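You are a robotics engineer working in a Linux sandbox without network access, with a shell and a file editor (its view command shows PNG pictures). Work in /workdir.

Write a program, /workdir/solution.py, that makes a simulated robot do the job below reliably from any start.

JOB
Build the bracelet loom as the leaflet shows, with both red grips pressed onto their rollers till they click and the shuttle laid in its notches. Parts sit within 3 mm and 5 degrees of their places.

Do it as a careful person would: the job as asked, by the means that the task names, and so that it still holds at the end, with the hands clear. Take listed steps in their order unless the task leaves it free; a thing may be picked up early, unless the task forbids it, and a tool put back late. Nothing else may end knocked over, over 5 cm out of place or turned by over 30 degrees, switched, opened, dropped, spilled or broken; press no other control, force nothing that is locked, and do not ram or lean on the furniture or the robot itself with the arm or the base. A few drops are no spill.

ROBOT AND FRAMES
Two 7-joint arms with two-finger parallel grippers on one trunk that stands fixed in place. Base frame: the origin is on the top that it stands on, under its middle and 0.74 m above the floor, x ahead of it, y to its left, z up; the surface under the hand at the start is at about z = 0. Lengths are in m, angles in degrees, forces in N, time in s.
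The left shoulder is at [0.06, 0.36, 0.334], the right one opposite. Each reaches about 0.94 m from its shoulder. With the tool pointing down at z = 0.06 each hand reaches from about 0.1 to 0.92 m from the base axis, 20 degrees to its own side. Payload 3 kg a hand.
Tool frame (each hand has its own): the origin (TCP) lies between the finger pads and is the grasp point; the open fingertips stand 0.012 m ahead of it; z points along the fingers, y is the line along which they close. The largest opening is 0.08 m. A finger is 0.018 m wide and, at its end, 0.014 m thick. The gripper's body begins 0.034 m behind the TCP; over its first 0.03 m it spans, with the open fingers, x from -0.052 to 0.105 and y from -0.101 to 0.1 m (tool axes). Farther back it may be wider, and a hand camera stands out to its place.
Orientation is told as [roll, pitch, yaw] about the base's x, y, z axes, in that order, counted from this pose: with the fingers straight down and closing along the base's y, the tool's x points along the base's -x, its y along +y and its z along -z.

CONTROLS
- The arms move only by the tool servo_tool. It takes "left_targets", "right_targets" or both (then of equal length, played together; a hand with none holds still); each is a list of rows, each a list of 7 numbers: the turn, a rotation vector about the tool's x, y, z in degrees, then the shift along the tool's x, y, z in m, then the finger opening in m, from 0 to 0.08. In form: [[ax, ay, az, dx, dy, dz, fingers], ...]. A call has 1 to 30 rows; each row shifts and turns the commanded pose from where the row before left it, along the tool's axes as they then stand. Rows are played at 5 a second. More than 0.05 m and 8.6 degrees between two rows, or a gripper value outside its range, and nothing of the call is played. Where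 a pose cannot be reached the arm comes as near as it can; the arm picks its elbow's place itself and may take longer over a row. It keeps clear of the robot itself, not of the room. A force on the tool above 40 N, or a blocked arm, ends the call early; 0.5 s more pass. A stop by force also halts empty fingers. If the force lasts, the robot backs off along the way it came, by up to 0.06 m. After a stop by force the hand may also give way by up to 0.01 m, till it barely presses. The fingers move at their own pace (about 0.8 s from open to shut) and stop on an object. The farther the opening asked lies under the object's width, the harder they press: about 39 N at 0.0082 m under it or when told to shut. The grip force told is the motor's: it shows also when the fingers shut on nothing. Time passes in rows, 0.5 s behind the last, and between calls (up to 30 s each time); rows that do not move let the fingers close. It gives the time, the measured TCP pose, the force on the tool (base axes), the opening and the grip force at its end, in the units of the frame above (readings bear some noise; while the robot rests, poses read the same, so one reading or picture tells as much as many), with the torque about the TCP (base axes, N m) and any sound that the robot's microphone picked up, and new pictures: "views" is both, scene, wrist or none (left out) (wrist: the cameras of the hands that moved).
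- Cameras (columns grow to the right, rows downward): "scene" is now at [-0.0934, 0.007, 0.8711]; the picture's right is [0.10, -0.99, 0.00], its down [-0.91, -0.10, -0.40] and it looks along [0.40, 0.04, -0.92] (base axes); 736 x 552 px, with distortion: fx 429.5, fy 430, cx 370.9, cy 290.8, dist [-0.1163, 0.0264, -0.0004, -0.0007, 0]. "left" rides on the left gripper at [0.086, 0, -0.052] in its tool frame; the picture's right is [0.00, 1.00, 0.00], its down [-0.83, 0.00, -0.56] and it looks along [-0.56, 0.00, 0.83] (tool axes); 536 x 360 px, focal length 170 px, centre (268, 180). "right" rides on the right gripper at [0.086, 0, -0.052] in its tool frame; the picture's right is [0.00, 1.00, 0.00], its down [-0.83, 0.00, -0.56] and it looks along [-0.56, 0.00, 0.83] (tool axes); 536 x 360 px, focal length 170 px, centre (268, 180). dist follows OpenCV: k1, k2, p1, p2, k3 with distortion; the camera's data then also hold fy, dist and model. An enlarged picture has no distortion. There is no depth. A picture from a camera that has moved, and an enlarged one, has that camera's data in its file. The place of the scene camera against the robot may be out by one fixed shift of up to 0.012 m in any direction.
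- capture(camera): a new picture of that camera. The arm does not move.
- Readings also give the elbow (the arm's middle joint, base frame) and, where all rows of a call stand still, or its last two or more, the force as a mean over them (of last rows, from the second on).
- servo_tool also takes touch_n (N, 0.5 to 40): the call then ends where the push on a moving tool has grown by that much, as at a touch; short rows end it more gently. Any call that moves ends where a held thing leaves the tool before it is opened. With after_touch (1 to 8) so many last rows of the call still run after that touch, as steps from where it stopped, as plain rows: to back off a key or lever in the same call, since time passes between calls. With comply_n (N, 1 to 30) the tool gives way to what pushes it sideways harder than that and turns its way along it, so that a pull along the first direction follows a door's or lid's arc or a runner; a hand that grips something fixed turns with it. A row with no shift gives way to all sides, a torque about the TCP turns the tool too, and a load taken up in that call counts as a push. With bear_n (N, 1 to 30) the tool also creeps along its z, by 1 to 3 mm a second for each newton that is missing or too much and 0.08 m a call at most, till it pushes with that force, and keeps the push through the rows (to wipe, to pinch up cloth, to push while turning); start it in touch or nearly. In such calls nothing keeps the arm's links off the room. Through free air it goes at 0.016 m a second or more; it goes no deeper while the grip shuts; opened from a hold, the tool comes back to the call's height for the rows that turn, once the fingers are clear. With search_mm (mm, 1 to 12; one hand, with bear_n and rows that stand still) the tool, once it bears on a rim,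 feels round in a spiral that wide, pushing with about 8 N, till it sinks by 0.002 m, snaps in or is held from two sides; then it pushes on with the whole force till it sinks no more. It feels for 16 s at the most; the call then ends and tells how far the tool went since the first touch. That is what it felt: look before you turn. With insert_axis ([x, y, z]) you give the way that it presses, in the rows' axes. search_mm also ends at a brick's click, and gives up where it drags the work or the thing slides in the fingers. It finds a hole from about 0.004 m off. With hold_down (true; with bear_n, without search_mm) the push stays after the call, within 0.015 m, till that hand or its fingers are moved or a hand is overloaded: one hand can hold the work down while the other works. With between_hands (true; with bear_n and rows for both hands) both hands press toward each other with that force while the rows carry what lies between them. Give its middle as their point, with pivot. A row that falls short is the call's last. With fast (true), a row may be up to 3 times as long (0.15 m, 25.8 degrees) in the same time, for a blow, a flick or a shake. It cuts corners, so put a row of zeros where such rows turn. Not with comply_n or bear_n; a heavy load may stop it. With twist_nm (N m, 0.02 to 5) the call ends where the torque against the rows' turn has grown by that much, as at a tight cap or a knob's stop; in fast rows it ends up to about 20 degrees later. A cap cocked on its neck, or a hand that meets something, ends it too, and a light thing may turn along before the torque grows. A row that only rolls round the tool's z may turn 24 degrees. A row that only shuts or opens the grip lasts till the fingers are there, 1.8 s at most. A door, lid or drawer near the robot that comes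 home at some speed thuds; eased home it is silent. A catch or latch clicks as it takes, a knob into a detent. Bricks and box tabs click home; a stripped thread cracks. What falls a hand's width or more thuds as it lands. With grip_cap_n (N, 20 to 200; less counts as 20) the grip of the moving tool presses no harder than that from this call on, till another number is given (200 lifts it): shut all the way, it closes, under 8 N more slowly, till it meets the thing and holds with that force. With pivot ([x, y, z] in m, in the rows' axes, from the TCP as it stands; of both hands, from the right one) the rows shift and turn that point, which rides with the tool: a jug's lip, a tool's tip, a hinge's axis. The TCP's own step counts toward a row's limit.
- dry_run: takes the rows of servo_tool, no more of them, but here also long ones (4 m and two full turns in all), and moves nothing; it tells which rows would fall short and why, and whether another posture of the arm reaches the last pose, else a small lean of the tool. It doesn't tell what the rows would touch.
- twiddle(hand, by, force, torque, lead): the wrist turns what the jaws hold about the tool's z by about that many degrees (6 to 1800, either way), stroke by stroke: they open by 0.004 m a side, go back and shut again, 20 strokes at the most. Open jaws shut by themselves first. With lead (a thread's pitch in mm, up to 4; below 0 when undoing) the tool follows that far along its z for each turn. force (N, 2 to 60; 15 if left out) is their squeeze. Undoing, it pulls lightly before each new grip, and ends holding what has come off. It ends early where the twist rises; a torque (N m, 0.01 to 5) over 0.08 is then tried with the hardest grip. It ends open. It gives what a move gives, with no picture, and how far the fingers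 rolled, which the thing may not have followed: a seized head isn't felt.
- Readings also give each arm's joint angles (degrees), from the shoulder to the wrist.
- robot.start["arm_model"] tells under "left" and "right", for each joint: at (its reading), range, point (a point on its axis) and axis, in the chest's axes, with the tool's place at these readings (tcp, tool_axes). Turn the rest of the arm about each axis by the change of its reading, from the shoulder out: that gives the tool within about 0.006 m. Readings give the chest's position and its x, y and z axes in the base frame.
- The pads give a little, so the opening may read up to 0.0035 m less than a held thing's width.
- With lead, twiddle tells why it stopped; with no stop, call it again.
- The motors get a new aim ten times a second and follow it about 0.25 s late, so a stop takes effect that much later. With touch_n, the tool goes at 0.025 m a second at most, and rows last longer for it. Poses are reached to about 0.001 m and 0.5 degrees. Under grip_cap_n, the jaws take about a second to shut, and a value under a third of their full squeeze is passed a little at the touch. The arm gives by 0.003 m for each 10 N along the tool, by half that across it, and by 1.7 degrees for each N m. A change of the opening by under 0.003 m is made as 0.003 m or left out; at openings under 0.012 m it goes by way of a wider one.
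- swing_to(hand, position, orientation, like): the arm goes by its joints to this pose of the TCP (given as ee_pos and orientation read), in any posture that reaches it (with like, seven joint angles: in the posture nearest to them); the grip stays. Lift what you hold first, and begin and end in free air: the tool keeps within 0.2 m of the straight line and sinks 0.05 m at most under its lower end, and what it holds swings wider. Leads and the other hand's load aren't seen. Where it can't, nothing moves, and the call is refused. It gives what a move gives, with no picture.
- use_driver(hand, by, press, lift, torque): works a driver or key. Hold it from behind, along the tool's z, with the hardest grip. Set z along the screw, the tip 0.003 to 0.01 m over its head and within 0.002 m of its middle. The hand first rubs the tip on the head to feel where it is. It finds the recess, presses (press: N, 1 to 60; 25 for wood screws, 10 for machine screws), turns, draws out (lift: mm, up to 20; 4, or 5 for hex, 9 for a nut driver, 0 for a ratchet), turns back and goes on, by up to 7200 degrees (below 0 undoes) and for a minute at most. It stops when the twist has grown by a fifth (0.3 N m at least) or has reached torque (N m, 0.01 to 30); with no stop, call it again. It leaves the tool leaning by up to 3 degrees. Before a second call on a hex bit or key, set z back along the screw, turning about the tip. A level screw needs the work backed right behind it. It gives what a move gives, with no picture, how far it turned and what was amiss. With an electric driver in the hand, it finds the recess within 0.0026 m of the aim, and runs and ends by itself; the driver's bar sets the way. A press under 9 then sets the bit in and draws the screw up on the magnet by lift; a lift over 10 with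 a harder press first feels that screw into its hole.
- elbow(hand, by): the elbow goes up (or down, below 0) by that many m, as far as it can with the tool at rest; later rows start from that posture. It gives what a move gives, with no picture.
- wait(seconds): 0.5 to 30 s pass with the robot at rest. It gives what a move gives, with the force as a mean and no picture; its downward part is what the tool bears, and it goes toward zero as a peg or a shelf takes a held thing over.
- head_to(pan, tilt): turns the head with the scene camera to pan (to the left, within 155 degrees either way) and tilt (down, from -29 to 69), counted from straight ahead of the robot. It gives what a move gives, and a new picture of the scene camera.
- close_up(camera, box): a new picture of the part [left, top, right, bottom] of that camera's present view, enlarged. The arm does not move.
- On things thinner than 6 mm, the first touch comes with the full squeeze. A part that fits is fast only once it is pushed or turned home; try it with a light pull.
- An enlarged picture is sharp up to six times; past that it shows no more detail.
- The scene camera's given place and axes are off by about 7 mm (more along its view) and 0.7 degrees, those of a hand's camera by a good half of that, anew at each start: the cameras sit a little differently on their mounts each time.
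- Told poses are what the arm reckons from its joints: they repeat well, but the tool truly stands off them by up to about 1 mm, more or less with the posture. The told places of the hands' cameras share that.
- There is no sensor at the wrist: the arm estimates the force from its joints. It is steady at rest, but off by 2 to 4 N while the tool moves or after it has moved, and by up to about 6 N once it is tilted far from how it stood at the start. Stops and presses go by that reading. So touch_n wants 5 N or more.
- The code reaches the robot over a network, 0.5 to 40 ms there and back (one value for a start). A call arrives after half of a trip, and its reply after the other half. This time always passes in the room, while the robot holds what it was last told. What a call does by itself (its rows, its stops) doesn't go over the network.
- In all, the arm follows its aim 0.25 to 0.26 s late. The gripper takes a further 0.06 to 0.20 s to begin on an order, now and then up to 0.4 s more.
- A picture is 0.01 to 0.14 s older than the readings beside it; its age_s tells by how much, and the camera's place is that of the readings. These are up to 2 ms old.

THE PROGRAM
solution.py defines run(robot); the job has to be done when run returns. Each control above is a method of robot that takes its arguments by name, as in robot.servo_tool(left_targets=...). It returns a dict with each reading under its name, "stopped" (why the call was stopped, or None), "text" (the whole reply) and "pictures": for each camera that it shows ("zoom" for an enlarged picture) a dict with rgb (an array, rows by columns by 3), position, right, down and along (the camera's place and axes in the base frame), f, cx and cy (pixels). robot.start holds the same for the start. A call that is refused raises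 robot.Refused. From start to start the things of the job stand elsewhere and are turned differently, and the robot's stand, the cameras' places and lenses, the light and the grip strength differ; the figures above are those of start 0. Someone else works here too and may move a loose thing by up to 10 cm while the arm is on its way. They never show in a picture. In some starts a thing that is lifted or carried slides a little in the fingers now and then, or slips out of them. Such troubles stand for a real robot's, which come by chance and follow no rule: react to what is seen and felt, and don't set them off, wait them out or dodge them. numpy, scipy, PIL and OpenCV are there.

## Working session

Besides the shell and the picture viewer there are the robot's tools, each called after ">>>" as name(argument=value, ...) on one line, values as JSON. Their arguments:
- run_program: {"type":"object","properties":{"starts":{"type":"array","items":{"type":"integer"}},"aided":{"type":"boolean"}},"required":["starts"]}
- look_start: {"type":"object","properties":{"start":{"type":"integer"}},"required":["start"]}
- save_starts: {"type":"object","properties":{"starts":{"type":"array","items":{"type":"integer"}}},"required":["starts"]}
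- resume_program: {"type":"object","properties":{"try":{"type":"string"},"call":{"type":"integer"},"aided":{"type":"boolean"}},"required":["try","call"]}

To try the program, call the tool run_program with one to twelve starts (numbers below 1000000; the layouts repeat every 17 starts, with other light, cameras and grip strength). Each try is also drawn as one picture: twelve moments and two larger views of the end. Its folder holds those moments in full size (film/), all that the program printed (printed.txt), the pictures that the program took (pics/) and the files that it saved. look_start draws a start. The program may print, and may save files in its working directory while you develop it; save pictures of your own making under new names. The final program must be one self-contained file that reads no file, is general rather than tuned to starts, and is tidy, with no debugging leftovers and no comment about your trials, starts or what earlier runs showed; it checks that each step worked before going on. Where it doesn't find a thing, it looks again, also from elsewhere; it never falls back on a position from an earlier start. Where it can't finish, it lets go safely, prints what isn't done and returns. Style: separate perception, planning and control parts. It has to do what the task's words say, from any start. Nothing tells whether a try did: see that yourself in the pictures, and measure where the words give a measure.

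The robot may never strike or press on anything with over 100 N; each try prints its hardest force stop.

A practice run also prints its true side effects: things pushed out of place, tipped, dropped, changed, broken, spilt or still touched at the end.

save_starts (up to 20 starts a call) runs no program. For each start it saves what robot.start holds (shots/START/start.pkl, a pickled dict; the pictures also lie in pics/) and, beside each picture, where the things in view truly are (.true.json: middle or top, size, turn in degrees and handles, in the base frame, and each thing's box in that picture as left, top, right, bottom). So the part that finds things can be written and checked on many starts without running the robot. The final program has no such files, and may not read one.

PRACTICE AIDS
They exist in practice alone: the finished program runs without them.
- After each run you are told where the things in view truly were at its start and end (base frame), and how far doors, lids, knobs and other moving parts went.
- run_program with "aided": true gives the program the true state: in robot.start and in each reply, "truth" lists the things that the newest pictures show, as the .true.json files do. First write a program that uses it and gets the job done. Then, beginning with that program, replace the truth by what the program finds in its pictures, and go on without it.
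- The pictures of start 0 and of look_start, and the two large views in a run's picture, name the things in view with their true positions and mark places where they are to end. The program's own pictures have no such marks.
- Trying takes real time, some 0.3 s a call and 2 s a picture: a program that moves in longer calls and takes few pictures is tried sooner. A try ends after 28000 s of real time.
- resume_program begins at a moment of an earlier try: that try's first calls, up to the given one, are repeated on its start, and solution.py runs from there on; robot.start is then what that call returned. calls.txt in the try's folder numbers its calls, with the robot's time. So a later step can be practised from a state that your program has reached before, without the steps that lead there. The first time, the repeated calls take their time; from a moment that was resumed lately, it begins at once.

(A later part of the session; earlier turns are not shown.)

```bash
cd /workdir && cat dev/p3_planning.py
```

```text
# ======================================================================================
# Planning
# ======================================================================================

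HOVER = 0.07
PARKED = np.array([-12.0, -35.0, 0.0, 140.0, 0.0, 75.0, -45.0])
AMPLE = 0.03
STAND_OFF = 6 * MM
ROOMY = np.array([0.028, 0.02])
SLIDE, LONG_SLIDE = 0.042, 0.075
REGRASP_COST, HOPELESS, DEAD_END_COST = 3, 8, 15
SHARING_GAP, HANDOVER_SPARE, HANDOVER_STROKE = 0.008, 0.02, 0.06
MEETING_PLACES = ((0.33, 0, 0.17), (0.26, 0, 0.2), (0.33, 0, 0.26))
CLEARING = np.array([0.42, 0.0])


class Setback(Exception):
    """A step did not work; it may work after another look."""


class Snag(Setback):
    """A step did not work because of where a hand went; another way may do better."""


class Obstacles:
    """Posed shapes to keep clear of; clearances from them are only counted up to a limit."""

    def __init__(self, solids):
        self.solids = solids
        self.inverses = np.reshape([inverse(pose) for _, pose in solids], (-1, 4, 4))
        self.lows = np.reshape([shape.low for shape, _ in solids], (-1, 3))
        self.highs = np.reshape([shape.high for shape, _ in solids], (-1, 3))

    def _local(self, points):
        """Each point in the frame of each obstacle."""
        turned = points @ self.inverses[:, :3, :3].reshape(-1, 3).T
        return turned.reshape(len(points), -1, 3) + self.inverses[:, :3, 3]

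    def ball_gap(self, centres, radii):
        local = self._local(centres)
        outside = np.maximum(np.maximum(local - self.highs, self.lows - local), 0)
        rough = np.sqrt(dot(outside, outside)) - radii[:, None]
        return min((np.maximum(rough[:, k], self.solids[k][0].distance(local[:, k]) - radii).min()
                    for k in np.flatnonzero(rough.min(axis=0) < AMPLE)), default=AMPLE)

    def gap(self, solids, least=AMPLE):
        for shape, pose in solids:
            corners = self._local(apply(pose, shape.corners))
            rough = np.maximum(corners.min(axis=0) - self.highs, self.lows - corners.max(axis=0))
            for k in np.flatnonzero(rough.max(axis=1) < least):
                obstacle, relative = self.solids[k][0], self.inverses[k] @ pose
                least = obstacle.nearest(apply(relative, shape.probes), least)
                least = shape.nearest(apply(inverse(relative), obstacle.probes), least)
                if least < 0:
                    return least
        return least


def gap(solids, others):
    return Obstacles(others).gap(solids)


def lowest(solids):
    return min(apply(pose, shape.corners)[:, 2].min() for shape, pose in solids)


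def lean(tool):
    """The angle between the fingers and straight down."""
    return math.degrees(math.atan2(math.hypot(*tool[:2, 2]), -tool[2, 2]))


def hand_solids(tool):
    return [(PALM, tool), (CAMERA_BODY, tool)]


def gripper_solids(tool, opening, load=()):
    """The gripper at a pose, with a load that is posed in the tool's frame."""
    return hand_solids(tool) + finger_solids(tool, opening) + [(shape, tool @ pose) for shape, pose in load]


def cheapest(plans):
    return min(filter(None, plans), key=lambda plan: plan.cost, default=None)


def shortest_route(costs, is_clear, verdicts):
    """The cheapest chain of clear links from node 0 to node 1; links are only tested when needed."""
    for (a, b), clear in verdicts.items():
        costs[a, b] = costs[b, a] = costs[a, b] if clear else np.inf
    for _ in range(1500):
        lengths, before = dijkstra(costs, indices=1, return_predecessors=True)
        if np.isinf(lengths[0]):
            break
        route = [0]
        while route[-1] != 1:
            route.append(before[route[-1]])
        for a, b in itertools.pairwise(route):
            verdicts[a, b] = verdicts.get((a, b)) or is_clear(a, b)
            if not verdicts[a, b]:
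                costs[a, b] = costs[b, a] = np.inf
                break
        else:
            return route
    return None


def discomfort(joints):
    """A cost for postures that are near a joint's end, twisted, stretched or folded up."""
    room = np.minimum(joints - JOINT_LOW, JOINT_HIGH - joints)
    cramped = 3 * ramp(room, np.array([30, 25, 30, 10, 30, 15, 30]), 0) ** 2 + 1e3 * (room < 2.5)
    twisted = (joints / np.array([110, 130, 110, np.inf, 130, np.inf, np.inf])) ** 2
    elbow = joints[..., 3]
    stretched = 3 * ramp(elbow, 65, 30) ** 2 + 1e3 * (elbow < 36)
    folded = 3 * ramp(elbow - 9 * ramp(abs(joints[..., 2]), 60, 10), 160, 168)
    return (cramped + twisted).sum(axis=-1) + stretched + folded


def usable_postures(hand, tool):
    options = postures(hand, tool)
    return options[discomfort(options) < 1e3]


def nearest_of(options, joints):
    """Of some postures the one that is nearest to another, unless all are far from it."""
    options = options[np.abs(options - joints).max(axis=1) < 45]
    return options[np.linalg.norm(options - joints, axis=1).argmin()] if len(options) else None


def nearest_posture(hand, tool, joints):
    return nearest_of(usable_postures(hand, tool), joints)


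def look_pose(target, yaw, tilt, distance):
    """A tool pose whose camera sees the target a little above the fingers."""
    tool = turn("z", yaw) @ FINGERS_DOWN @ turn("y", tilt)
    return moved(tool, target - apply(tool @ HAND_CAMERA, distance * np.array([0, -0.15, 0.99])))


@dataclass
class Lane:
    """The way up from a tool pose: it runs at a slant, and may veer off once it is clear of the table."""
    slant: np.ndarray
    veer: np.ndarray

    def above(self, tool, height):
        return moved(tool, height * (UP + self.slant) + ramp(height, 0.015, HOVER) * self.veer)


@dataclass
class Station:
    """A tool pose to work at, and the posture above it from which it is reached."""
    tool: np.ndarray
    lane: Lane
    joints: np.ndarray
    hover_joints: np.ndarray
    opening: float
    cost: float


class Room:
    """What one arm has to keep clear of: things on the table, the wall, the trunk and the other arm."""

    def __init__(self, hand, things, other_joints=PARKED, other_opening=WIDEST, snags=()):
        self.hand, self.things = hand, things
        self.snags = [tool for snagged, tool in snags if snagged == hand]
        self.other_balls = arm_balls(OTHER[hand], other_joints)
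        other_gripper = gripper_solids(tool_at(OTHER[hand], other_joints), other_opening)
        fixtures = [(TRUNK, IDENTITY), (WALL, IDENTITY), *other_gripper]
        self.on_table, self.fixtures = Obstacles(things), Obstacles(fixtures)
        self.everything = Obstacles(things + fixtures)
        self._stations = {}

    def gripper_gap(self, tool, opening, load=()):
        """Clearance of the gripper and its load from the table and the things on it."""
        solids = gripper_solids(tool, opening, load)
        height = lowest(solids)
        return height if height < 0 else min(height, self.on_table.gap(solids))

    def links_gap(self, balls):
        """Clearance of the links, given as their balls, from everything."""
        radii, links, sizes = BALL_RADII[:, None], balls[ELBOW_BALLS], BALL_RADII[ELBOW_BALLS]
        return min((cdist(balls, balls) - radii - BALL_RADII)[WRIST_BALLS, STAND_BALLS].min(),
                   (cdist(balls, self.other_balls) - radii - OTHER_RADII).min(),
                   (links[:, 2] - sizes).min(), self.everything.ball_gap(links, sizes))

    def _posture_gap(self, joints, gripper):
        balls, before_wrist = arm_balls(self.hand, joints), slice(WRIST_BALLS.start - 1)
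        centres = np.vstack([balls[before_wrist], self.other_balls])
        radii = np.concatenate([BALL_RADII[before_wrist], OTHER_RADII])
        return min(gripper.ball_gap(centres, radii), self.links_gap(balls))

    def arm_gap(self, joints, opening, load=()):
        """Clearance of the links from everything, and of the gripper from the robot and the wall."""
        solids = gripper_solids(tool_at(self.hand, joints), opening, load)
        return min(self.fixtures.gap(solids), self._posture_gap(joints, Obstacles(solids)))

    def clear_postures(self, options, solids, margin, tries=8):
        """Those postures that keep a margin with the gripper at one place, the easiest first."""
        costs, gripper = discomfort(options), Obstacles(solids)
        fixed_gap = self.fixtures.gap(solids) if len(options) else 0
        for _ in range(tries if fixed_gap >= margin else 0):
            if np.isinf(costs.min()):
                return
            joints = options[costs.argmin()]
            costs[np.abs(options - joints).max(axis=1) < 20] = np.inf
            clearance = min(fixed_gap, self._posture_gap(joints, gripper))
            if clearance >= margin:
                yield joints, clearance

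    def free_posture(self, tool):
        """A posture with ample room for an empty hand at a pose, or None."""
        options = usable_postures(self.hand, tool)
        if not len(options) or self.gripper_gap(tool, WIDEST) < 0.02:
            return None
        return next(self.clear_postures(options, gripper_solids(tool, WIDEST), 0.02), [None])[0]

    def station(self, tool, width, entry=(0, 0, 0)):
        """A way to take or leave a thing of some width at a tool pose, or None.

        The tool comes down to the pose shifted by entry, and goes on from there. Open fingers come
        down along their pads, and from farther out where the arm cannot fold up enough.
        """
        key = (*(tool[:3].ravel() * 2000).round(), width, *entry)
        if key not in self._stations:
            closing, outward = tool[:3, 1] * bool(width), (tool[:3, 3] - SHOULDERS[self.hand]) * LEVEL
            slant = closing * LEVEL * closing[2] / (closing[2] ** 2 - 1)
            found = self._find_station(tool, width, entry, Lane(slant, 0 * outward))
            if not found and tool[2, 3] < 0.025 and np.linalg.norm(outward) < 0.24:
                found = self._find_station(tool, width, entry, Lane(slant, 0.05 * unit(outward)))
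            self._stations[key] = found
        return self._stations[key]

    def _find_station(self, tool, width, entry, lane):
        height = lowest(gripper_solids(tool, width or 0))
        options = usable_postures(self.hand, tool) if height > 1.5 * MM else ()
        if not len(options) or self.wariness(tool) > HOPELESS:
            return None
        shares = (0, 0.3, 0.6, 1) if any(entry) else (0.3, 0.6, 1)
        way = [tool] + [lane.above(moved(tool, entry), HOVER * share) for share in shares]
        body_gap = self.on_table.gap([solid for pose in way for solid in hand_solids(pose)], 8 * MM)
        if body_gap < 2 * MM:
            return None
        for spare, margin in ((22, 4), (14, 3), (9, 2), (6, 0.5)):
            opening = min(WIDEST, width + spare * MM) if width else 0
            fingers = [solid for pose in way for solid in finger_solids(pose, opening)]
            if lowest(fingers[:2]) > 1.5 * MM and self.on_table.gap(fingers, 5 * MM) >= margin * MM:
                break
        else:
            return None
        tight = ramp(spare, 22, 0) + ramp(body_gap, 8 * MM, 0) + ramp(height, 3.5 * MM, 2 * MM)
        stations, above = [], functools.cache(lambda: usable_postures(self.hand, way[-1]))
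        for joints, clearance in self.clear_postures(options, gripper_solids(tool, opening), 8 * MM):
            hover = nearest_of(above(), joints)
            clearance = 0 if hover is None else min(clearance, self.arm_gap(hover, opening))
            if clearance >= 8 * MM:
                cost = (discomfort(joints) + discomfort(hover)) / 2 + 4 * ramp(clearance, AMPLE, 8 * MM) ** 2
                stations.append(Station(tool, lane, joints, hover, opening, cost + tight + self.wariness(tool)))
            if clearance > 0.024:
                break
        return cheapest(stations)

    def wariness(self, tool):
        """A cost for going where the hand has got stuck before."""
        return sum(ramp(distance, 0.06, 0.02) * (1 + 2 * ramp(angle, 30, 0))
                   for distance, angle in (separation(tool, snag) for snag in self.snags))

    def path(self, start, goal, opening, load, effort):
        """Postures to swing through, ending with the goal, such that nothing is touched; or None.

        An effort of 1 tries the straight way only, 2 also plain detours, 3 also random ones.
        """
        def clearances(joints):
            tool = tool_at(self.hand, joints)
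            return np.array([self.gripper_gap(tool, opening, load), self.arm_gap(joints, opening, load)])

        def is_clear(a, b):
            steps = np.linspace(stops[a], stops[b], int(np.abs(stops[b] - stops[a]).max() / 2) + 3)
            needed = np.minimum(needs.get(a, ROOMY), needs.get(b, ROOMY))
            if any((clearances(joints) < needed).any() for joints in random.permutation(steps[1:-1])):
                return False
            places = np.array([tool_at(self.hand, joints)[:3, 3] for joints in steps])
            bulge = np.linalg.norm(places - np.linspace(places[0], places[-1], len(steps)), axis=1)
            return bulge.max() < 0.14 and places[:, 2].min() > places[[0, -1], 2].min() - 0.03

        random, stops, verdicts = np.random.default_rng(0), [start, goal], {}
        needs = {end: np.minimum(ROOMY, clearances(stops[end]) - 4 * MM) for end in (0, 1)}
        scattered = (centre + random.normal(0, spread, 7) for centre in (start, goal, (start + goal) / 2)
                     for spread in np.linspace(5, 35, 80))
        for stopovers in ((), self._stopovers(start, goal), scattered)[:effort]:
            stops += [joints for joints in stopovers
                      if discomfort(joints) < 8 and (clearances(joints) >= ROOMY).all()]
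            places = [tool_at(self.hand, joints)[:3, 3] for joints in stops]
            route = shortest_route(0.7 + cdist(stops, stops) / 100 + cdist(places, places) / 0.2,
                                   is_clear, verdicts)
            if route:
                return [stops[index] for index in route[1:]]
        return None

    def can_reach(self, joints):
        """True if the parked arm has a plain way to a posture."""
        return self.path(PARKED, joints, WIDEST, (), 2) is not None

    def _stopovers(self, start, goal):
        """Postures above and beside the straight way between two postures, and on the way to parking."""
        yield PARKED
        for a, b, count in ((start, goal, 6), (start, PARKED, 3), (goal, PARKED, 3)):
            ends = [tool_at(self.hand, joints)[:3, 3] for joints in (a, b)]
            for joints, place in zip(np.linspace(a, b, count), np.linspace(*ends, count)):
                tool = make_pose(tool_at(self.hand, joints)[:3, :3], place)
                inward = unit(np.r_[CLEARING - place[:2], 0])
                for up, aside in ((0.04, 0), (0.1, 0), (0.04, 0.05), (0.12, 0.09)):
                    stop = nearest_posture(self.hand, moved(tool, up * UP + aside * inward), joints)
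                    if stop is not None:
< truncated lines 315-395 >
...t <= limit]


def all_holds(rooms, kind, pose, entry=(0, 0, 0), slack=5.0):
    return [hold for room in rooms.values() for hold in plan_holds(room, grasps_of(kind), pose, entry, slack)]


def twin_grasps(kind, grasp):
    return [Pinch(twin @ grasp.pose, grasp.width, 0) for twin in kind.twins]


@dataclass
class Route:
    """How a part is taken and where it goes next: into its seat, onto the table or to the other hand.

    The cost is that of the whole way to the seat.
    """
    first: Hold
    cost: float
    place: Station = None
    seat: Seat = None
    stage: np.ndarray = None
    handover: "Handover" = None


def plan_carry(rooms, kind, holds, pose, entry=(0, 0, 0), limit=np.inf):
    """Of some holds on a part, the one with which the same hand gets it to a pose most easily."""
    best = None
    for hold in sorted(holds, key=lambda hold: hold.cost):
        grasps = twin_grasps(kind, hold.grasp) if hold.cost < limit else ()
        place = cheapest(plan_holds(rooms[hold.hand], grasps, pose, entry, limit=limit - hold.cost))
        if place:
            limit = hold.cost + place.cost
            best = Route(hold, limit, place.station)
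    return best


def free_spots(things, radius, count=3):
    """Places on the table, handy for both arms, with as much room round them as there is."""
    spots = np.array(list(itertools.product(np.arange(0.16, 0.5, 0.02), np.arange(-0.44, 0.45, 0.02), [0])))
    space = np.min([np.linalg.norm((spots - place)[:, :2], axis=1) - 0.16 for place in SHOULDERS.values()], axis=0)
    for shape, pose in [*things, (TRUNK, IDENTITY)]:
        corners = apply(pose, shape.corners)
        outline = cv2.convexHull(np.float32(corners[:, :2]))
        distances = [-cv2.pointPolygonTest(outline, tuple(spot[:2]), True) for spot in spots]
        space = np.minimum(space, np.array(distances) - 0.03 * (corners[:, 2].max() > 0.045))
    merits = np.where(space > radius + 0.012, np.minimum(space, radius + 0.07) - 0.1 * abs(spots[:, 1]), -np.inf)
    chosen = []
    while len(chosen) < count and merits.max() > -np.inf:
        chosen.append(spots[merits.argmax()])
        merits[np.linalg.norm(spots - chosen[-1], axis=1) < 0.15] = -np.inf
    return chosen


def plan_staging(rooms, kind, holds, onward, keep_off=()):
    """Where to put a held part down so that it can be taken again with one of the onward holds."""
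    best = None
    spots = free_spots([*rooms["left"].things, *keep_off], kind.shape.radius)
    for lie, spot, yaw in itertools.product(kind.lies[1 if kind.rest else 0:], spots, turns("z", 8)):
        stage, limit = shift(*spot) @ yaw @ lie, best.cost - 0.3 if best else np.inf
        there = plan_carry(rooms, kind, holds, moved(stage, MM * UP), limit=limit)
        if there:
            again = plan_carry(rooms, kind, onward, stage, limit=limit - there.cost)
            cost = there.cost + (again.cost if again else DEAD_END_COST)
            best = cheapest([best, replace(there, cost=cost, stage=stage)])
    return best and replace(best, cost=best.cost + REGRASP_COST)


def plan_let_go(room, radius):
    """A posture high over a free spot of the table, or None."""
    spots = free_spots(room.things, radius) or free_spots(room.things, radius / 2)
    choices = (room.free_posture(shift(*spot[:2], radius + 0.08) @ yaw @ FINGERS_DOWN)
               for spot in spots for yaw in turns("z", 4))
    return min((joints for joints in choices if joints is not None), key=discomfort, default=None)


@dataclass
class Handover:
    """The taker's grasp, and for each hand its opening and its posture before they meet."""
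    grasp: Pinch
    postures: dict
    cost: float


def sharing_gap(first, second):
    """The clearance between two hands while either one comes to a part that the other holds."""
    def coming(grasp):
        return [solid for back in (0, 0.015, 0.03) for solid in
                gripper_solids(grasp.pose @ shift(z=-back), min(WIDEST, grasp.width + HANDOVER_SPARE))]

    shut = [gripper_solids(grasp.pose, grasp.width) for grasp in (first, second)]
    least = gap(*shut)
    return least if least < SHARING_GAP else min(least, gap(coming(first), shut[1]), gap(coming(second), shut[0]))


def plan_meeting(things, shape, giver, given, taken):
    """Where in the air two hands can both hold a part with their grasps; or None."""
    taker, grasps = OTHER[giver], {giver: given.pose, OTHER[giver]: taken.pose}
    wrists = [apply(grasps[hand], (0, 0, -0.15)) for hand in HANDS]
    abreast = make_pose(Rotation.align_vectors([(0, 1, 0)], [wrists[0] - wrists[1]])[0].as_matrix(), 0)
    options = []
    for place, yaw, spin in itertools.product(MEETING_PLACES, (0, -30, 30), turns("y", 12)):
        pose = shift(*place) @ turn("z", yaw) @ spin @ abreast @ shift(*-shape.middle)
        choices = [postures(hand, pose @ grasps[hand]) for hand in (giver, taker)]
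        if all(len(choice) for choice in choices):
            joints = [choice[discomfort(choice).argmin()] for choice in choices]
            options.append((sum(map(discomfort, joints)) + 10 * (place[2] - 0.15), pose, *joints))
    for cost, pose, giving, taking in sorted(options, key=lambda option: option[0])[:15]:
        before, after = (nearest_posture(hand, pose @ grasps[hand] @ shift(z=-HANDOVER_STROKE), joints)
                         for hand, joints in ((taker, taking), (giver, giving)))
        if cost > 100 or before is None or after is None:
            continue
        alone = [(Room(giver, things), giving, [(shape, inverse(given.pose))]),
                 (Room(giver, things), after, []), (Room(taker, things), before, [])]
        if (all(room.gripper_gap(tool_at(room.hand, joints), WIDEST, load) > 0.025
                and room.arm_gap(joints, WIDEST, load) > 0.02 for room, joints, load in alone)
                and Room(taker, things, giving, given.width).links_gap(arm_balls(taker, taking)) > 0.02):
            return Handover(taken, {giver: giving, taker: before}, cost)
    return None


def plan_handover(rooms, kind, holds, onward):
    """How to pass a held part to the other hand so that it has one of the onward holds."""
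    def wrist(grasp):
        return apply(grasp.pose, (0, 0, -0.12))

    pairs, routes = [], []
    for hold, place in itertools.product(holds, onward):
        for taken in twin_grasps(kind, place.grasp) if hold.hand != place.hand else ():
            apart = np.linalg.norm(wrist(hold.grasp) - wrist(taken))
            if apart > 0.16:
                pairs.append((hold.cost + place.cost + 2 * ramp(apart, 0.24, 0.16), hold, taken))
    for cost, hold, taken in sorted(pairs, key=lambda pair: pair[0])[:3000]:
        clearance = sharing_gap(hold.grasp, taken)
        if clearance >= SHARING_GAP:
            meeting = plan_meeting(rooms[hold.hand].things, kind.shape, hold.hand, hold.grasp, taken)
            cost += REGRASP_COST + 2 * ramp(clearance, AMPLE, SHARING_GAP)
            routes.append(meeting and Route(hold, cost + meeting.cost, handover=meeting))
            if len(routes) >= (5 if any(routes) else 15):
                break
    return cheapest(routes)


def plan_route(rooms, holds, seat, loom):
    """The easiest way to a seat for a part that can be held in these ways; or None."""
    kind, goal, entry = seat.kind, loom @ seat.pose, seat.entry(loom)
    route = plan_carry(rooms, kind, holds, goal, entry)
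    if holds and (not route or route.cost > REGRASP_COST + 4):
        regrasp = plan_handover if kind.rest else plan_staging
        route = cheapest([route, regrasp(rooms, kind, holds, all_holds(rooms, kind, goal, entry))])
    return route and replace(route, seat=seat)


def pushing_tools(point, direction):
    """Costs and poses of a tool whose shut fingertips touch a point, to push it in a level direction."""
    tips = np.vstack([apply(pose, shape.pieces[0]) for shape, pose in finger_solids(IDENTITY, 0)])
    for back, aside, roll in itertools.product((5, 15, 30, 45), range(-40, 41, 20), range(0, 360, 90)):
        tool = (turn("z", heading(direction)) @ turn("x", aside) @ turn("y", -back) @ FINGERS_DOWN
                @ turn("z", roll))
        corners = apply(tool, tips)
        foremost = corners[corners @ direction > (corners @ direction).max() - MM]
        cost = abs(back - 20) / 30 + (aside / 35) ** 2 + roll % 180 / 90
        yield cost, moved(tool, point - foremost.mean(axis=0))


@dataclass
class Squeeze:
    """For each hand the station just off an end of a roller and the direction in which it pushes."""
    stations: dict
    directions: dict
    cost: float


def mutual_gap(left, right):
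    """The clearance of the arms, with shut fingers, at and above two stations."""
    least = AMPLE
    for joints, other in itertools.product(*((s.joints, s.hover_joints) for s in (left, right))):
        least = min(least, Room("left", [], other, 0).arm_gap(joints, 0)) if least > 0 else least
    return least


def plan_squeeze(rooms, grip, seat):
    """The easiest way to push a grip toward its seat and the axle's far tip against it, or None."""
    ends = [apply(grip, (GRIP.shape.low[0] - MM, 0, 0)),
            apply(seat @ inverse(GRIP_ON_ROLLER), (AXLE_TAIL * MM, 0, 0))]
    along, pairs, best = unit(ends[1] - ends[0]), [], None
    for hands in (HANDS, HANDS[::-1]):
        directions = dict(zip(hands, (along, -along)))
        options = [[(cost + discomfort(postures(hand, tool)).min(initial=1e3) + rooms[hand].wariness(tool), tool)
                    for cost, tool in pushing_tools(end - STAND_OFF * directions[hand], directions[hand])]
                   for hand, end in zip(hands, ends)]
        pairs += [(a[0] + b[0], dict(zip(hands, (a[1], b[1]))), directions)
                  for a, b in itertools.product(*options) if a[0] + b[0] < 1e3]
    for cost, tools, directions in sorted(pairs, key=lambda pair: pair[0]):
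        if best and cost >= best.cost:
            break
        left, right = (rooms[hand].station(tools[hand], None) for hand in HANDS)
        clearance = left and right and mutual_gap(left, right)
        if clearance and clearance > 6 * MM:
            cost += 4 * ramp(clearance, AMPLE, 6 * MM) ** 2
            best = cheapest([best, Squeeze({"left": left, "right": right}, directions, cost)])
    return best


def loom_solids(loom, seats):
    return [(BASE.shape, loom), *((seat.kind.shape, loom @ seat.pose) for seat in seats)]


def building_cost(things, loom, seats, limit):
    """How hard it is to fill some seats of a loom at a pose; counted up to a limit."""
    cost = 0.0
    for seat in sorted(seats, key=lambda seat: (loom @ seat.pose)[0, 3]):
        before, pose = loom_solids(loom, seats_before(seat)), loom @ seat.pose
        plans = [cheapest(all_holds(rooms_among(things + before), seat.kind, pose, seat.entry(loom), 0))]
        if seat.kind is GRIP and plans[0]:
            rooms = rooms_among([*things, *before, (GRIP.shape, pose)])
            plans.append(plan_squeeze(rooms, pose, pose))
        cost += sum((plan.cost if plan else DEAD_END_COST) ** 2 / 2 for plan in plans)
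        if cost > limit:
            break
    return cost


def taking_cost(things, kind, pose):
    """How hard it may be to take a part whose place is only known to a few millimetres."""
    rooms = rooms_among(things)
    holds = [cheapest(all_holds(rooms, kind, moved(pose, 4 * MM * way[:3, 0]), slack=0)) for way in turns("z", 3)]
    return max(hold.cost if hold else DEAD_END_COST for hold in holds)


def in_the_way(solids, start, end, shape=BASE.shape):
    """True if something stands where a shape would slide from one pose to another."""
    first, *later = ((shape, between(start, end, share)) for share in np.linspace(0, 1, 6))
    return any(gap(later, [solid]) < min(0.01, gap([first], [solid]) - MM) for solid in solids)


def bearing_tools(kind, pose):
    """Costs and poses of a tool whose shut fingertips are just above a part."""
    shape, shares = kind.shape, (0, -0.35, 0.35, -0.65, 0.65, -0.85, 0.85)
    part, half_length = Obstacles([(shape, pose)]), (shape.high - shape.middle) * (1, 0, 0)
    for share, yaw, tilt in itertools.product(shares, turns("z", 12), (0, -25, 25)):
        place = apply(pose, shape.middle + share * half_length)
        tool = shift(*place) @ yaw @ FINGERS_DOWN @ turn("y", tilt) @ shift(z=-FINGER.high[2])
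        while part.gap(gripper_solids(tool, 0), 2 * MM) < 2 * MM:
            tool = moved(tool, 2 * MM * UP)
        yield 3 * abs(abs(share) - kind.bearing_share) + abs(tilt) / 25, tool


@dataclass
class Drag:
    """A level stroke over which shut fingertips draw a part along, and the station at its end."""
    hand: str
    station: Station
    stroke: np.ndarray
    cost: float


def plan_drag(rooms, kind, pose, lengths):
    """How to draw a part that cannot be gripped to where it can; or None."""
    things, strokes, start = rooms["left"].things, [], moved(pose, 3 * MM * UP)
    for way, length in itertools.product(turns("z", 12), lengths):
        stroke = length * (levelled(pose) @ way)[:3, 0]
        if not in_the_way(things, start, moved(start, stroke), kind.shape):
            end, flat = moved(pose, stroke), nearest_lie(kind, moved(pose, stroke))
            end = flat if gap([(kind.shape, flat)], things) > 0 else end
            detour = length + np.linalg.norm(end[:2, 3] - CLEARING) * 1.5
            strokes.append((taking_cost(things, kind, end) + 10 * detour, stroke))
    tools = sorted(bearing_tools(kind, pose), key=lambda option: option[0])
    for _, stroke in sorted(strokes, key=lambda option: option[0]):
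        best = None
        for (cost, tool), room in itertools.product(tools, rooms.values()):
            station = (not best or cost < best.cost) and room.station(moved(tool, stroke), None, -stroke)
            best = cheapest([best, station and Drag(room.hand, station, stroke, cost + station.cost)])
        if best:
            return best
    return None


@dataclass
class Site:
    """Which way round the loom is built on its base, and where it should stand for the rollers."""
    start: np.ndarray
    end: np.ndarray
    cost: float


def plan_site(things, small_parts, start, seats):
    """The best site for filling some seats; the base is only slid a little, where the arms need room."""
    directions = heading(CLEARING - start[:2, 3]) + np.array([0, -30, 30, -60, 60])
    best = Site(start, start, building_cost(things, start, seats, np.inf))
    for (length, cost), direction, yaw in itertools.product(((SLIDE, 4), (LONG_SLIDE, 24)), directions, (0, -23, 23)):
        end = moved(start @ turn("z", yaw), length * turn("z", direction)[:3, 0])
        if cost + 1 < best.cost and not in_the_way([*things, (TRUNK, IDENTITY)], start, end):
            cost += abs(yaw) / 20 + 3 * sum(in_the_way([part], start, end) for part in small_parts)
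            cost += building_cost(things, end, seats, best.cost - cost)
            best = cheapest([best, Site(start, end, cost)])
    return best
```

```bash
cd /workdir && sed -n 312,398p dev/p3_planning.py
```

```text
                for up, aside in ((0.04, 0), (0.1, 0), (0.04, 0.05), (0.12, 0.09)):
                    stop = nearest_posture(self.hand, moved(tool, up * UP + aside * inward), joints)
                    if stop is not None:
                        yield stop


def plan_looks(room, target, asides, distance=0.25):
    """Postures from which a camera sees a target from different sides, each shifted by an aside."""
    chosen = []
    for aside in asides:
        options = []
        for yaw, tilt in itertools.product(range(-180, 180, 30), (0, 20)):
            joints = room.free_posture(look_pose(target, yaw, tilt, distance) @ shift(y=aside))
            if joints is not None:
                alike = sum(3 * ramp(abs((yaw - other + 180) % 360 - 180), 100, 0) for other, _ in chosen)
                options.append((discomfort(joints) + tilt / 40 + alike, yaw, joints))
        options.sort(key=lambda option: option[0])
        chosen += itertools.islice(((yaw, joints) for _, yaw, joints in options if room.can_reach(joints)), 1)
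    return sorted((joints for _, joints in chosen), key=lambda joints: joints[6])


def plan_watch(rooms, points, worker):
    """A posture from which a camera sees points past the working tool and across it, or None."""
    options, target = [], points.mean(axis=0)
    for yaw, tilt, distance in itertools.product(range(-180, 180, 15), (-35, -20, -5), (0.3, 0.36)):
        tool = look_pose(target, yaw, tilt, distance)
        eye = (tool @ HAND_CAMERA)[:3, 3]
        hidden = np.any([shape.hides(apply(inverse(pose), eye), apply(inverse(pose), points))
                         for shape, pose in hand_solids(worker) + rooms[0].things], axis=0)
        options.append((10 * distance + 8 * hidden.mean() - 4 * abs(unit(target - eye) @ worker[:3, 1]), tool))
    for _, tool in sorted(options, key=lambda option: option[0]):
        joints = rooms[0].free_posture(tool)
        if (joints is not None and all(room.arm_gap(joints, WIDEST) > 0.02 for room in rooms)
                and Room(rooms[0].hand, rooms[0].things).can_reach(joints)):
            return joints
    return None


@dataclass
class Hold:
    """How a hand holds a part at a station."""
    hand: str
    grasp: Pinch
    station: Station
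    cost: float


def is_workable(tool):
    return lean(tool) < 62 and abs(tool[2, 1]) < 0.75


def lean_cost(tool):
    return (lean(tool) / 30) ** 2 + 4 * tool[2, 1] ** 2


@functools.cache
def grasps_of(kind):
    """Every pinch of a kind at every tilt at which the hand stays clear of the part itself."""
    found = {}
    for pinch, quarter, tilt, flip, back in itertools.product(
            kind.pinches, turns("y", 4), kind.tilts, turns("z", 2), kind.stand_backs):
        grasp = pinch.pose @ quarter @ turn("y", tilt) @ flip @ shift(z=-back * MM)
        if gap(hand_solids(grasp), [(kind.shape, IDENTITY)]) > 6 * MM:
            for twin in kind.twins:
                key = tuple((twin @ grasp * 2000).round().ravel())
                found.setdefault(key, Pinch(twin @ grasp, pinch.width, pinch.cost + back / 10))
    return list(found.values())


def rooms_among(things, snags=()):
    return {hand: Room(hand, things, snags=snags) for hand in HANDS}


def plan_holds(room, grasps, pose, entry=(0, 0, 0), slack=0.0, limit=np.inf):
    """The easiest way for a hand to hold a part at a pose, and those that cost up to slack more."""
    holds = []
    options = [(grasp.cost + lean_cost(pose @ grasp.pose), grasp)
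               for grasp in grasps if is_workable(pose @ grasp.pose)]
    for cost, grasp in sorted(options, key=lambda option: option[0]):
        station = room.station(pose @ grasp.pose, grasp.width, entry) if cost < limit else None
        if station:
            holds.append(Hold(room.hand, grasp, station, cost + station.cost))
            limit = min(limit, holds[-1].cost + slack)
    return [hold for hold in holds if hold.cost <= limit]


def all_holds(rooms, kind, pose, entry=(0, 0, 0), slack=5.0):
```

```bash
cd /workdir && sed -n 1,345p dev/p4_control.py
```

```text
# ======================================================================================
# Control
# ======================================================================================

STRIDE = 0.03
TOUCH = 7
FIRMEST = 30
HOME = 1.8 * MM
CONVINCING, LIKELY = 0.45, 0.33
SEARCH_PLACES = ((0.3, -0.5), (0.15, -0.15), (0.42, -0.2), (0.15, 0.15), (0.42, 0.2), (0.3, 0.5))


class Rig:
    """The robot's controls in terms of poses, with its latest readings."""

    def __init__(self, robot):
        self.robot, self.reading = robot, robot.start
        self.aims = {hand: self.tool(hand) for hand in HANDS}
        self.clicks = 0
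        self.finger_aims = {hand: min(WIDEST, self.opening(hand)) for hand in HANDS}

    def tool(self, hand):
        rotation = Rotation.from_euler("xyz", self.reading[f"{hand}_orientation"], degrees=True)
        return make_pose(rotation.as_matrix(), self.reading[f"{hand}_ee_pos"]) @ FINGERS_DOWN

    def joints(self, hand):
        return np.array(self.reading[f"{hand}_joint angles"])

    def opening(self, hand):
        return self.reading[f"{hand}_finger_gap"]

    def force(self, hand):
        return np.array(self.reading[f"{hand}_force"])

    def downward(self, hand):
        """Straight down, in a tool's axes."""
        return (-self.aims[hand][2, :3]).tolist()

    def state(self):
        return RobotState(*({hand: read(hand) for hand in HANDS}
                            for read in (self.joints, self.tool, self.opening)))

    def _call(self, control, **arguments):
        try:
            reply = getattr(self.robot, control)(**arguments)
        except self.robot.Refused as refusal:
            raise Setback(f"{control} was refused: {refusal}") from refusal
        if "left_ee_pos" in reply:
            self.reading = reply
        self.clicks += any(word in str(reply.get("heard")) for word in ("snap", "click"))
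        return reply

    def picture(self, camera, window=None):
        if window is None:
            return self._call("capture", camera=camera)["pictures"][camera]
        return self._call("close_up", camera=camera, box=window)["pictures"]["zoom"]

    def rest(self):
        self._call("wait", seconds=0.5)

    def _rows(self, hand, poses):
        twists = [to_twist(inverse(a) @ b) for a, b in itertools.pairwise([self.aims[hand], *poses])]
        return [[*np.degrees(twist[3:]).tolist(), *twist[:3].tolist(), float(self.finger_aims[hand])]
                for twist in twists]

    def _steps(self, hand, poses, stride):
        steps = []
        for start, end in itertools.pairwise([self.aims[hand], *poses]):
            distance, angle = separation(start, end)
            count = 1 + int(max(distance / stride, angle / 7))
            steps += [between(start, end, (k + 1) / count) for k in range(count)]
        return steps

    def play(self, hand, *poses, stride=STRIDE, **options):
        """Moves a tool in straight lines through poses; returns why it stopped early, if it did."""
        steps = self._steps(hand, poses, stride)
        for first in range(0, len(steps), 30):
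            rows = {f"{hand}_targets": self._rows(hand, steps[first:first + 30])}
            stopped = self._call("servo_tool", **rows, **options)["stopped"]
            strayed = separation(self.tool(hand), steps[first:first + 30][-1])[0] > 0.012
            if stopped or strayed or "bear_n" in options:
                self.aims[hand] = self.tool(hand)
            else:
                self.aims[hand] = steps[first:first + 30][-1]
            if stopped or strayed and "bear_n" not in options:
                return stopped or "out of reach"
        return None

    def nudge(self, offsets, count=1):
        """Shifts both tools at once in a number of rows and lets them come to rest."""
        rows = {}
        for hand, offset in offsets.items():
            steps = [moved(self.aims[hand], offset * min(1, k / count)) for k in range(1, count + 3)]
            rows[f"{hand}_targets"], self.aims[hand] = self._rows(hand, steps), steps[-1]
        stopped = self._call("servo_tool", **rows)["stopped"]
        if stopped:
            self.aims = self.state().tools
        return stopped

    def glide(self, hand, *poses, **options):
        """Moves through free air."""
        stopped = self.play(hand, *poses, **options)
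        if stopped:
            raise Snag(f"the {hand} hand was stopped: {stopped}")

    def settle(self, hand, pose):
        """Brings a tool to rest at a pose in free air, as exactly as the joints allow."""
        self.glide(hand, pose, pose, pose)
        for _ in range(2):
            distance, angle = separation(self.tool(hand), pose)
            if distance < 1.0 * MM and angle < 0.6:
                break
            self.aims[hand] = between(self.aims[hand], self.tool(hand), 0.6)
            self.glide(hand, pose, pose)

    def fingers(self, hand, opening):
        """Opens or shuts the fingers and waits until they stand still."""
        if opening == self.finger_aims[hand]:
            return
        self.finger_aims[hand] = opening
        for _ in range(3):
            before = self.opening(hand)
            self.play(hand, self.aims[hand], self.aims[hand])
            if min(abs(self.opening(hand) - width) for width in (before, opening)) < 0.5 * MM:
                return

    def swing(self, hand, joints):
        """Turns the joints evenly to a posture; where that is refused, leads the tool the same way."""
        tool = tool_at(hand, joints)
        angles = Rotation.from_matrix((tool @ FINGERS_DOWN)[:3, :3]).as_euler("xyz", degrees=True)
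        try:
            reply = self._call("swing_to", hand=hand, position=tool[:3, 3].tolist(),
                               orientation=angles.tolist(), like=joints.tolist())
        except Setback:
            count = int(np.abs(joints - self.joints(hand)).max() / 6) + 3
            way = np.linspace(self.joints(hand), joints, count)[1:]
            self.glide(hand, *(tool_at(hand, step) for step in way))
            return
        self.aims[hand] = self.tool(hand) if reply["stopped"] else tool
        if reply["stopped"]:
            raise Snag(f"the {hand} arm was stopped: {reply['stopped']}")


class Arms:
    """Moves the arms about without touching anything."""

    def __init__(self, rig, world):
        self.rig, self.world = rig, world

    def things(self, hand, *without):
        tools = self.rig.state().tools
        return [(body.shape, body.pose(tools))
                for body in self.world.bodies(self.world.held(hand), *without)]

    def room(self, hand, *without, other_joints=None):
        """The room of an arm, with the other arm where it is now unless its joints are given."""
        other = OTHER[hand]
        other_joints = self.rig.joints(other) if other_joints is None else other_joints
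        return Room(hand, self.things(hand, *without), other_joints, self.rig.opening(other))

    def rooms(self, *without):
        """The room of each arm while the other one is parked."""
        return rooms_among(self.world.solids(*without), self.world.snags)

    def _way(self, hand, joints, other_joints, effort):
        rig, part = self.rig, self.world.held(hand)
        if np.abs(rig.joints(hand) - joints).max() < (8 if joints is PARKED else 0.5):
            return []
        load = [(part.shape, self.world.in_hand(hand))] if part else []
        room = self.room(hand, other_joints=other_joints)
        return room.path(rig.joints(hand), joints, rig.opening(hand), load, effort)

    def _swings(self, goals):
        """Swings that bring the arms to their goals one after the other, in either order; or None."""
        for effort, order in itertools.product((1, 2, 3), itertools.permutations(goals)):
            joints, swings = dict(self.rig.state().joints), []
            for hand in order:
                way = self._way(hand, goals[hand], joints[OTHER[hand]], effort)
                if way is None:
                    break
                joints[hand] = goals[hand]
                swings += [(hand, stop) for stop in way]
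            else:
                return swings
        return None

    def travel(self, goals):
        """Brings one arm or both to their postures."""
        swings = self._swings(goals)
        if swings is None and any(joints is not PARKED for joints in goals.values()):
            self.park()
            swings = self._swings(goals)
        if swings is None:
            raise Snag("the arms have no clear way")
        for hand, joints in swings:
            self.rig.swing(hand, joints)

    def send(self, hand, joints):
        """Brings one arm to a posture, with the other one out of its way."""
        self.travel({OTHER[hand]: PARKED, hand: joints})

    def park(self):
        self.travel({hand: PARKED for hand in HANDS})

    def rise(self, hand, height, **options):
        tool = self.rig.aims[hand]
        if tool[2, 3] < height:
            self.rig.play(hand, moved(tool, UP * (height - tool[2, 3])), **options)


class Lookout:
    """Takes pictures and keeps the world up to date with them."""

    def __init__(self, rig, arms, world):
        self.rig, self.arms, self.world = rig, arms, world
        self.pictures = dict(rig.reading["pictures"])
        self.casts = {}
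        self.mounts = {camera: Correction() for camera in self.pictures}

    def view(self, camera, points=None):
        """A new picture, enlarged round some points if they are given."""
        window, state, mount = None, self.rig.state(), self.mounts[camera]
        if points is not None:
            pose = told_pose(self.pictures[camera], camera, state) @ mount.local
            window = window_round(self.pictures[camera], apply(inverse(pose), points))
        picture = self.rig.picture(camera, window)
        if camera not in self.casts:
            self.casts[camera] = table_chroma(picture["rgb"])
        return View(picture, camera, mount, self.casts[camera], state)

    def views_of(self, points, asides, hands=HANDS):
        """Pictures of some points from each hand's camera, from one side for each aside."""
        views = []
        for hand in hands:
            for joints in plan_looks(self.arms.rooms()[hand], points.mean(axis=0), asides):
                if not self.world.held(hand):
                    self.arms.send(hand, joints)
                    self.rig.rest()
                    views.append(self.view(hand, points))
        return views

    def find_leaflet(self, view):
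        search = ColourSearch(view, LEAFLET, [])
        hits = [search.best_turn(view.project(np.array([x, y, 0.13])), 35, IDENTITY, (-98, -90, -82))
                for x in (0.5, 0.6) for y in np.linspace(-0.3, 0.3, 5)]
        boards = [Body(LEAFLET.shape, pose) for _, pose in hits]
        for board in boards:
            fit([view], [board], {board: (20, 20, 6, 0.5, 0.5, 5)}, reaches=COARSE + FINE[:1])
        return max(boards, key=lambda board: agreement([view], [board]))

    def calibrate(self):
        """Finds the base, and from its edges how each camera sits on its mount."""
        world, scene = self.world, self.view("scene")
        for mount in self.mounts.values():
            mount.local = IDENTITY
        hits = ColourSearch(scene, BASE, []).candidates()
        if not hits:
            raise Setback("the base is not in view")
        world.furniture = [self.find_leaflet(scene), Body(UNSURVEYED, IDENTITY)]
        base = Body(BASE.shape, hits[0][1])
        around = padded(BASE.shape, base.local, 0.035)
        views = self.views_of(around, (-0.12, 0.12, 0))
        self.arms.park()
        spreads = {base: RIGHT_ON_TABLE, **{self.mounts[h]: HAND_MOUNT for h in HANDS}}
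        fit(views, [base], spreads, reaches=(30 * MM, *COARSE, *FINE[:2]))
        fit(views, [base], {**spreads, **{view.play: ARM_PLAY for view in views}})
        scene = self.view("scene", around)
        _, seen = ColourSearch(scene, BASE, []).slide(base.local, int(0.045 * scene.scale(around[0])))
        scene.mount.local = inverse(scene.told) @ moved(scene.pose(), (base.local - seen)[:3, 3])
        fit([scene], [base], {scene.mount: SCENE_MOUNT})
        scores = [agreement([view], [base]) for view in views + [scene]]
        log("cal", np.array(scores), tw(base.local), {c: tw(m.local) for c, m in self.mounts.items()})
        if len(views) < 4 or min(scores) < CONVINCING:
            raise Setback("the cameras do not agree on the base")
        world.base, world.furniture = base, [self.find_leaflet(self.view("scene"))]

    def anchor_scene_camera(self):
        """Trues the scene camera on the outermost parts, as the hands' cameras have them."""
        world, anchors = self.world, [self.world.base]
        self.take_stock()
        for hand, outermost in zip(HANDS, (max, min)) if world.loose() else ():
            part = outermost(world.loose(), key=lambda part: part.local[1, 3])
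            if self.views_of(padded(part.shape, part.local, 0.02), (0,), [hand]):
                self.confirm(part, hand)
                anchors.append(part)
        self.arms.park()
        views = [self.view("scene", padded(body.shape, body.local, 0.02)) for body in anchors]
        spreads = {self.mounts["scene"]: SCENE_MOUNT} | dict.fromkeys(anchors, (0.3,) * 6)
        fit(views, anchors, spreads, world.bodies(), COARSE[1:] + FINE)
        log("anchored", tw(self.mounts["scene"].local), agreement(views, anchors, world.bodies()))

    def find_loom(self):
        """Makes sure of where the loom stands; returns a view of it."""
        world, known = self.world, self.world.base.local

        def trial(pose, reaches):
            view, world.base.local = self.view("scene", padded(BASE.shape, pose, 0.06)), pose
            return world.fit_loom([view], reaches), world.base.local, view

        trials = [trial(known, FINE)]
        if trials[0][0] < 0.7:
            for _, pose in ColourSearch(self.view("scene"), BASE, world.loose()).candidates(0.2)[:1]:
                trials += [trial(pose @ twin, COARSE + FINE) for twin in BASE.twins]
        score, pose, view = max(trials, key=lambda found: found[0] + 0.1 * (found is trials[0]))
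        log("scene loom", [round(float(t[0]), 2) for t in trials], tw(inverse(known) @ pose))
        world.base.local = levelled(pose if score > CONVINCING else known)
        return view

    def inspect(self, part, views=()):
        """Checks that a part sits in its seat, in doubt from more sides; if not, it is loose again."""
        world, seat = self.world, part.seat
        score, pose = world.fit_seated(views, part) if views else (0, None)
        if views: log("INSPECT", seat.name, [v.camera for v in views], round(score, 2), tw(inverse(world.base.local @ seat.pose) @ pose))
        show(views, [part], world)
        if score < CONVINCING or not sits_in(seat, inverse(world.base.local) @ pose):
            views = self.views_of(padded(part.shape, part.pose(), 0.04), (0, 0))
            self.arms.park()
            score, pose = world.fit_seated(views, part)
            log("EXAMINE", seat.name, round(score, 2), tw(inverse(world.base.local @ seat.pose) @ pose))
            show(views, [part], world)
        world.lay(part, pose)
        if score < CONVINCING:
            world.forget(part)
        if score < CONVINCING or not part.seat:
            raise Setback(f"the {seat.name} is not in its seat")

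    def take_stock(self):
        """Finds the parts afresh, as they lie on the table or stand in their rests."""
        self.arms.park()
        world, overview = self.world, self.view("scene")
        world.parts, world.rests = [], []
        for kind in world.missing():
            others = world.bodies(*world.rests)
            for _, pose in ColourSearch(overview, kind, others).candidates()[:3]:
                close = self.view("scene", padded(kind.shape, pose, 0.02))
                score, pose = world.identify(close, kind, apply(pose, kind.shape.middle), 0.012, others)
                log("found", kind.name, round(score, 2), tw(pose))
                if score > CONVINCING:
                    world.add(kind, pose)
                    break

    def hunt(self, overview):
        """Follows up the patches of a missing part's colour in a view, each from several sides."""
```

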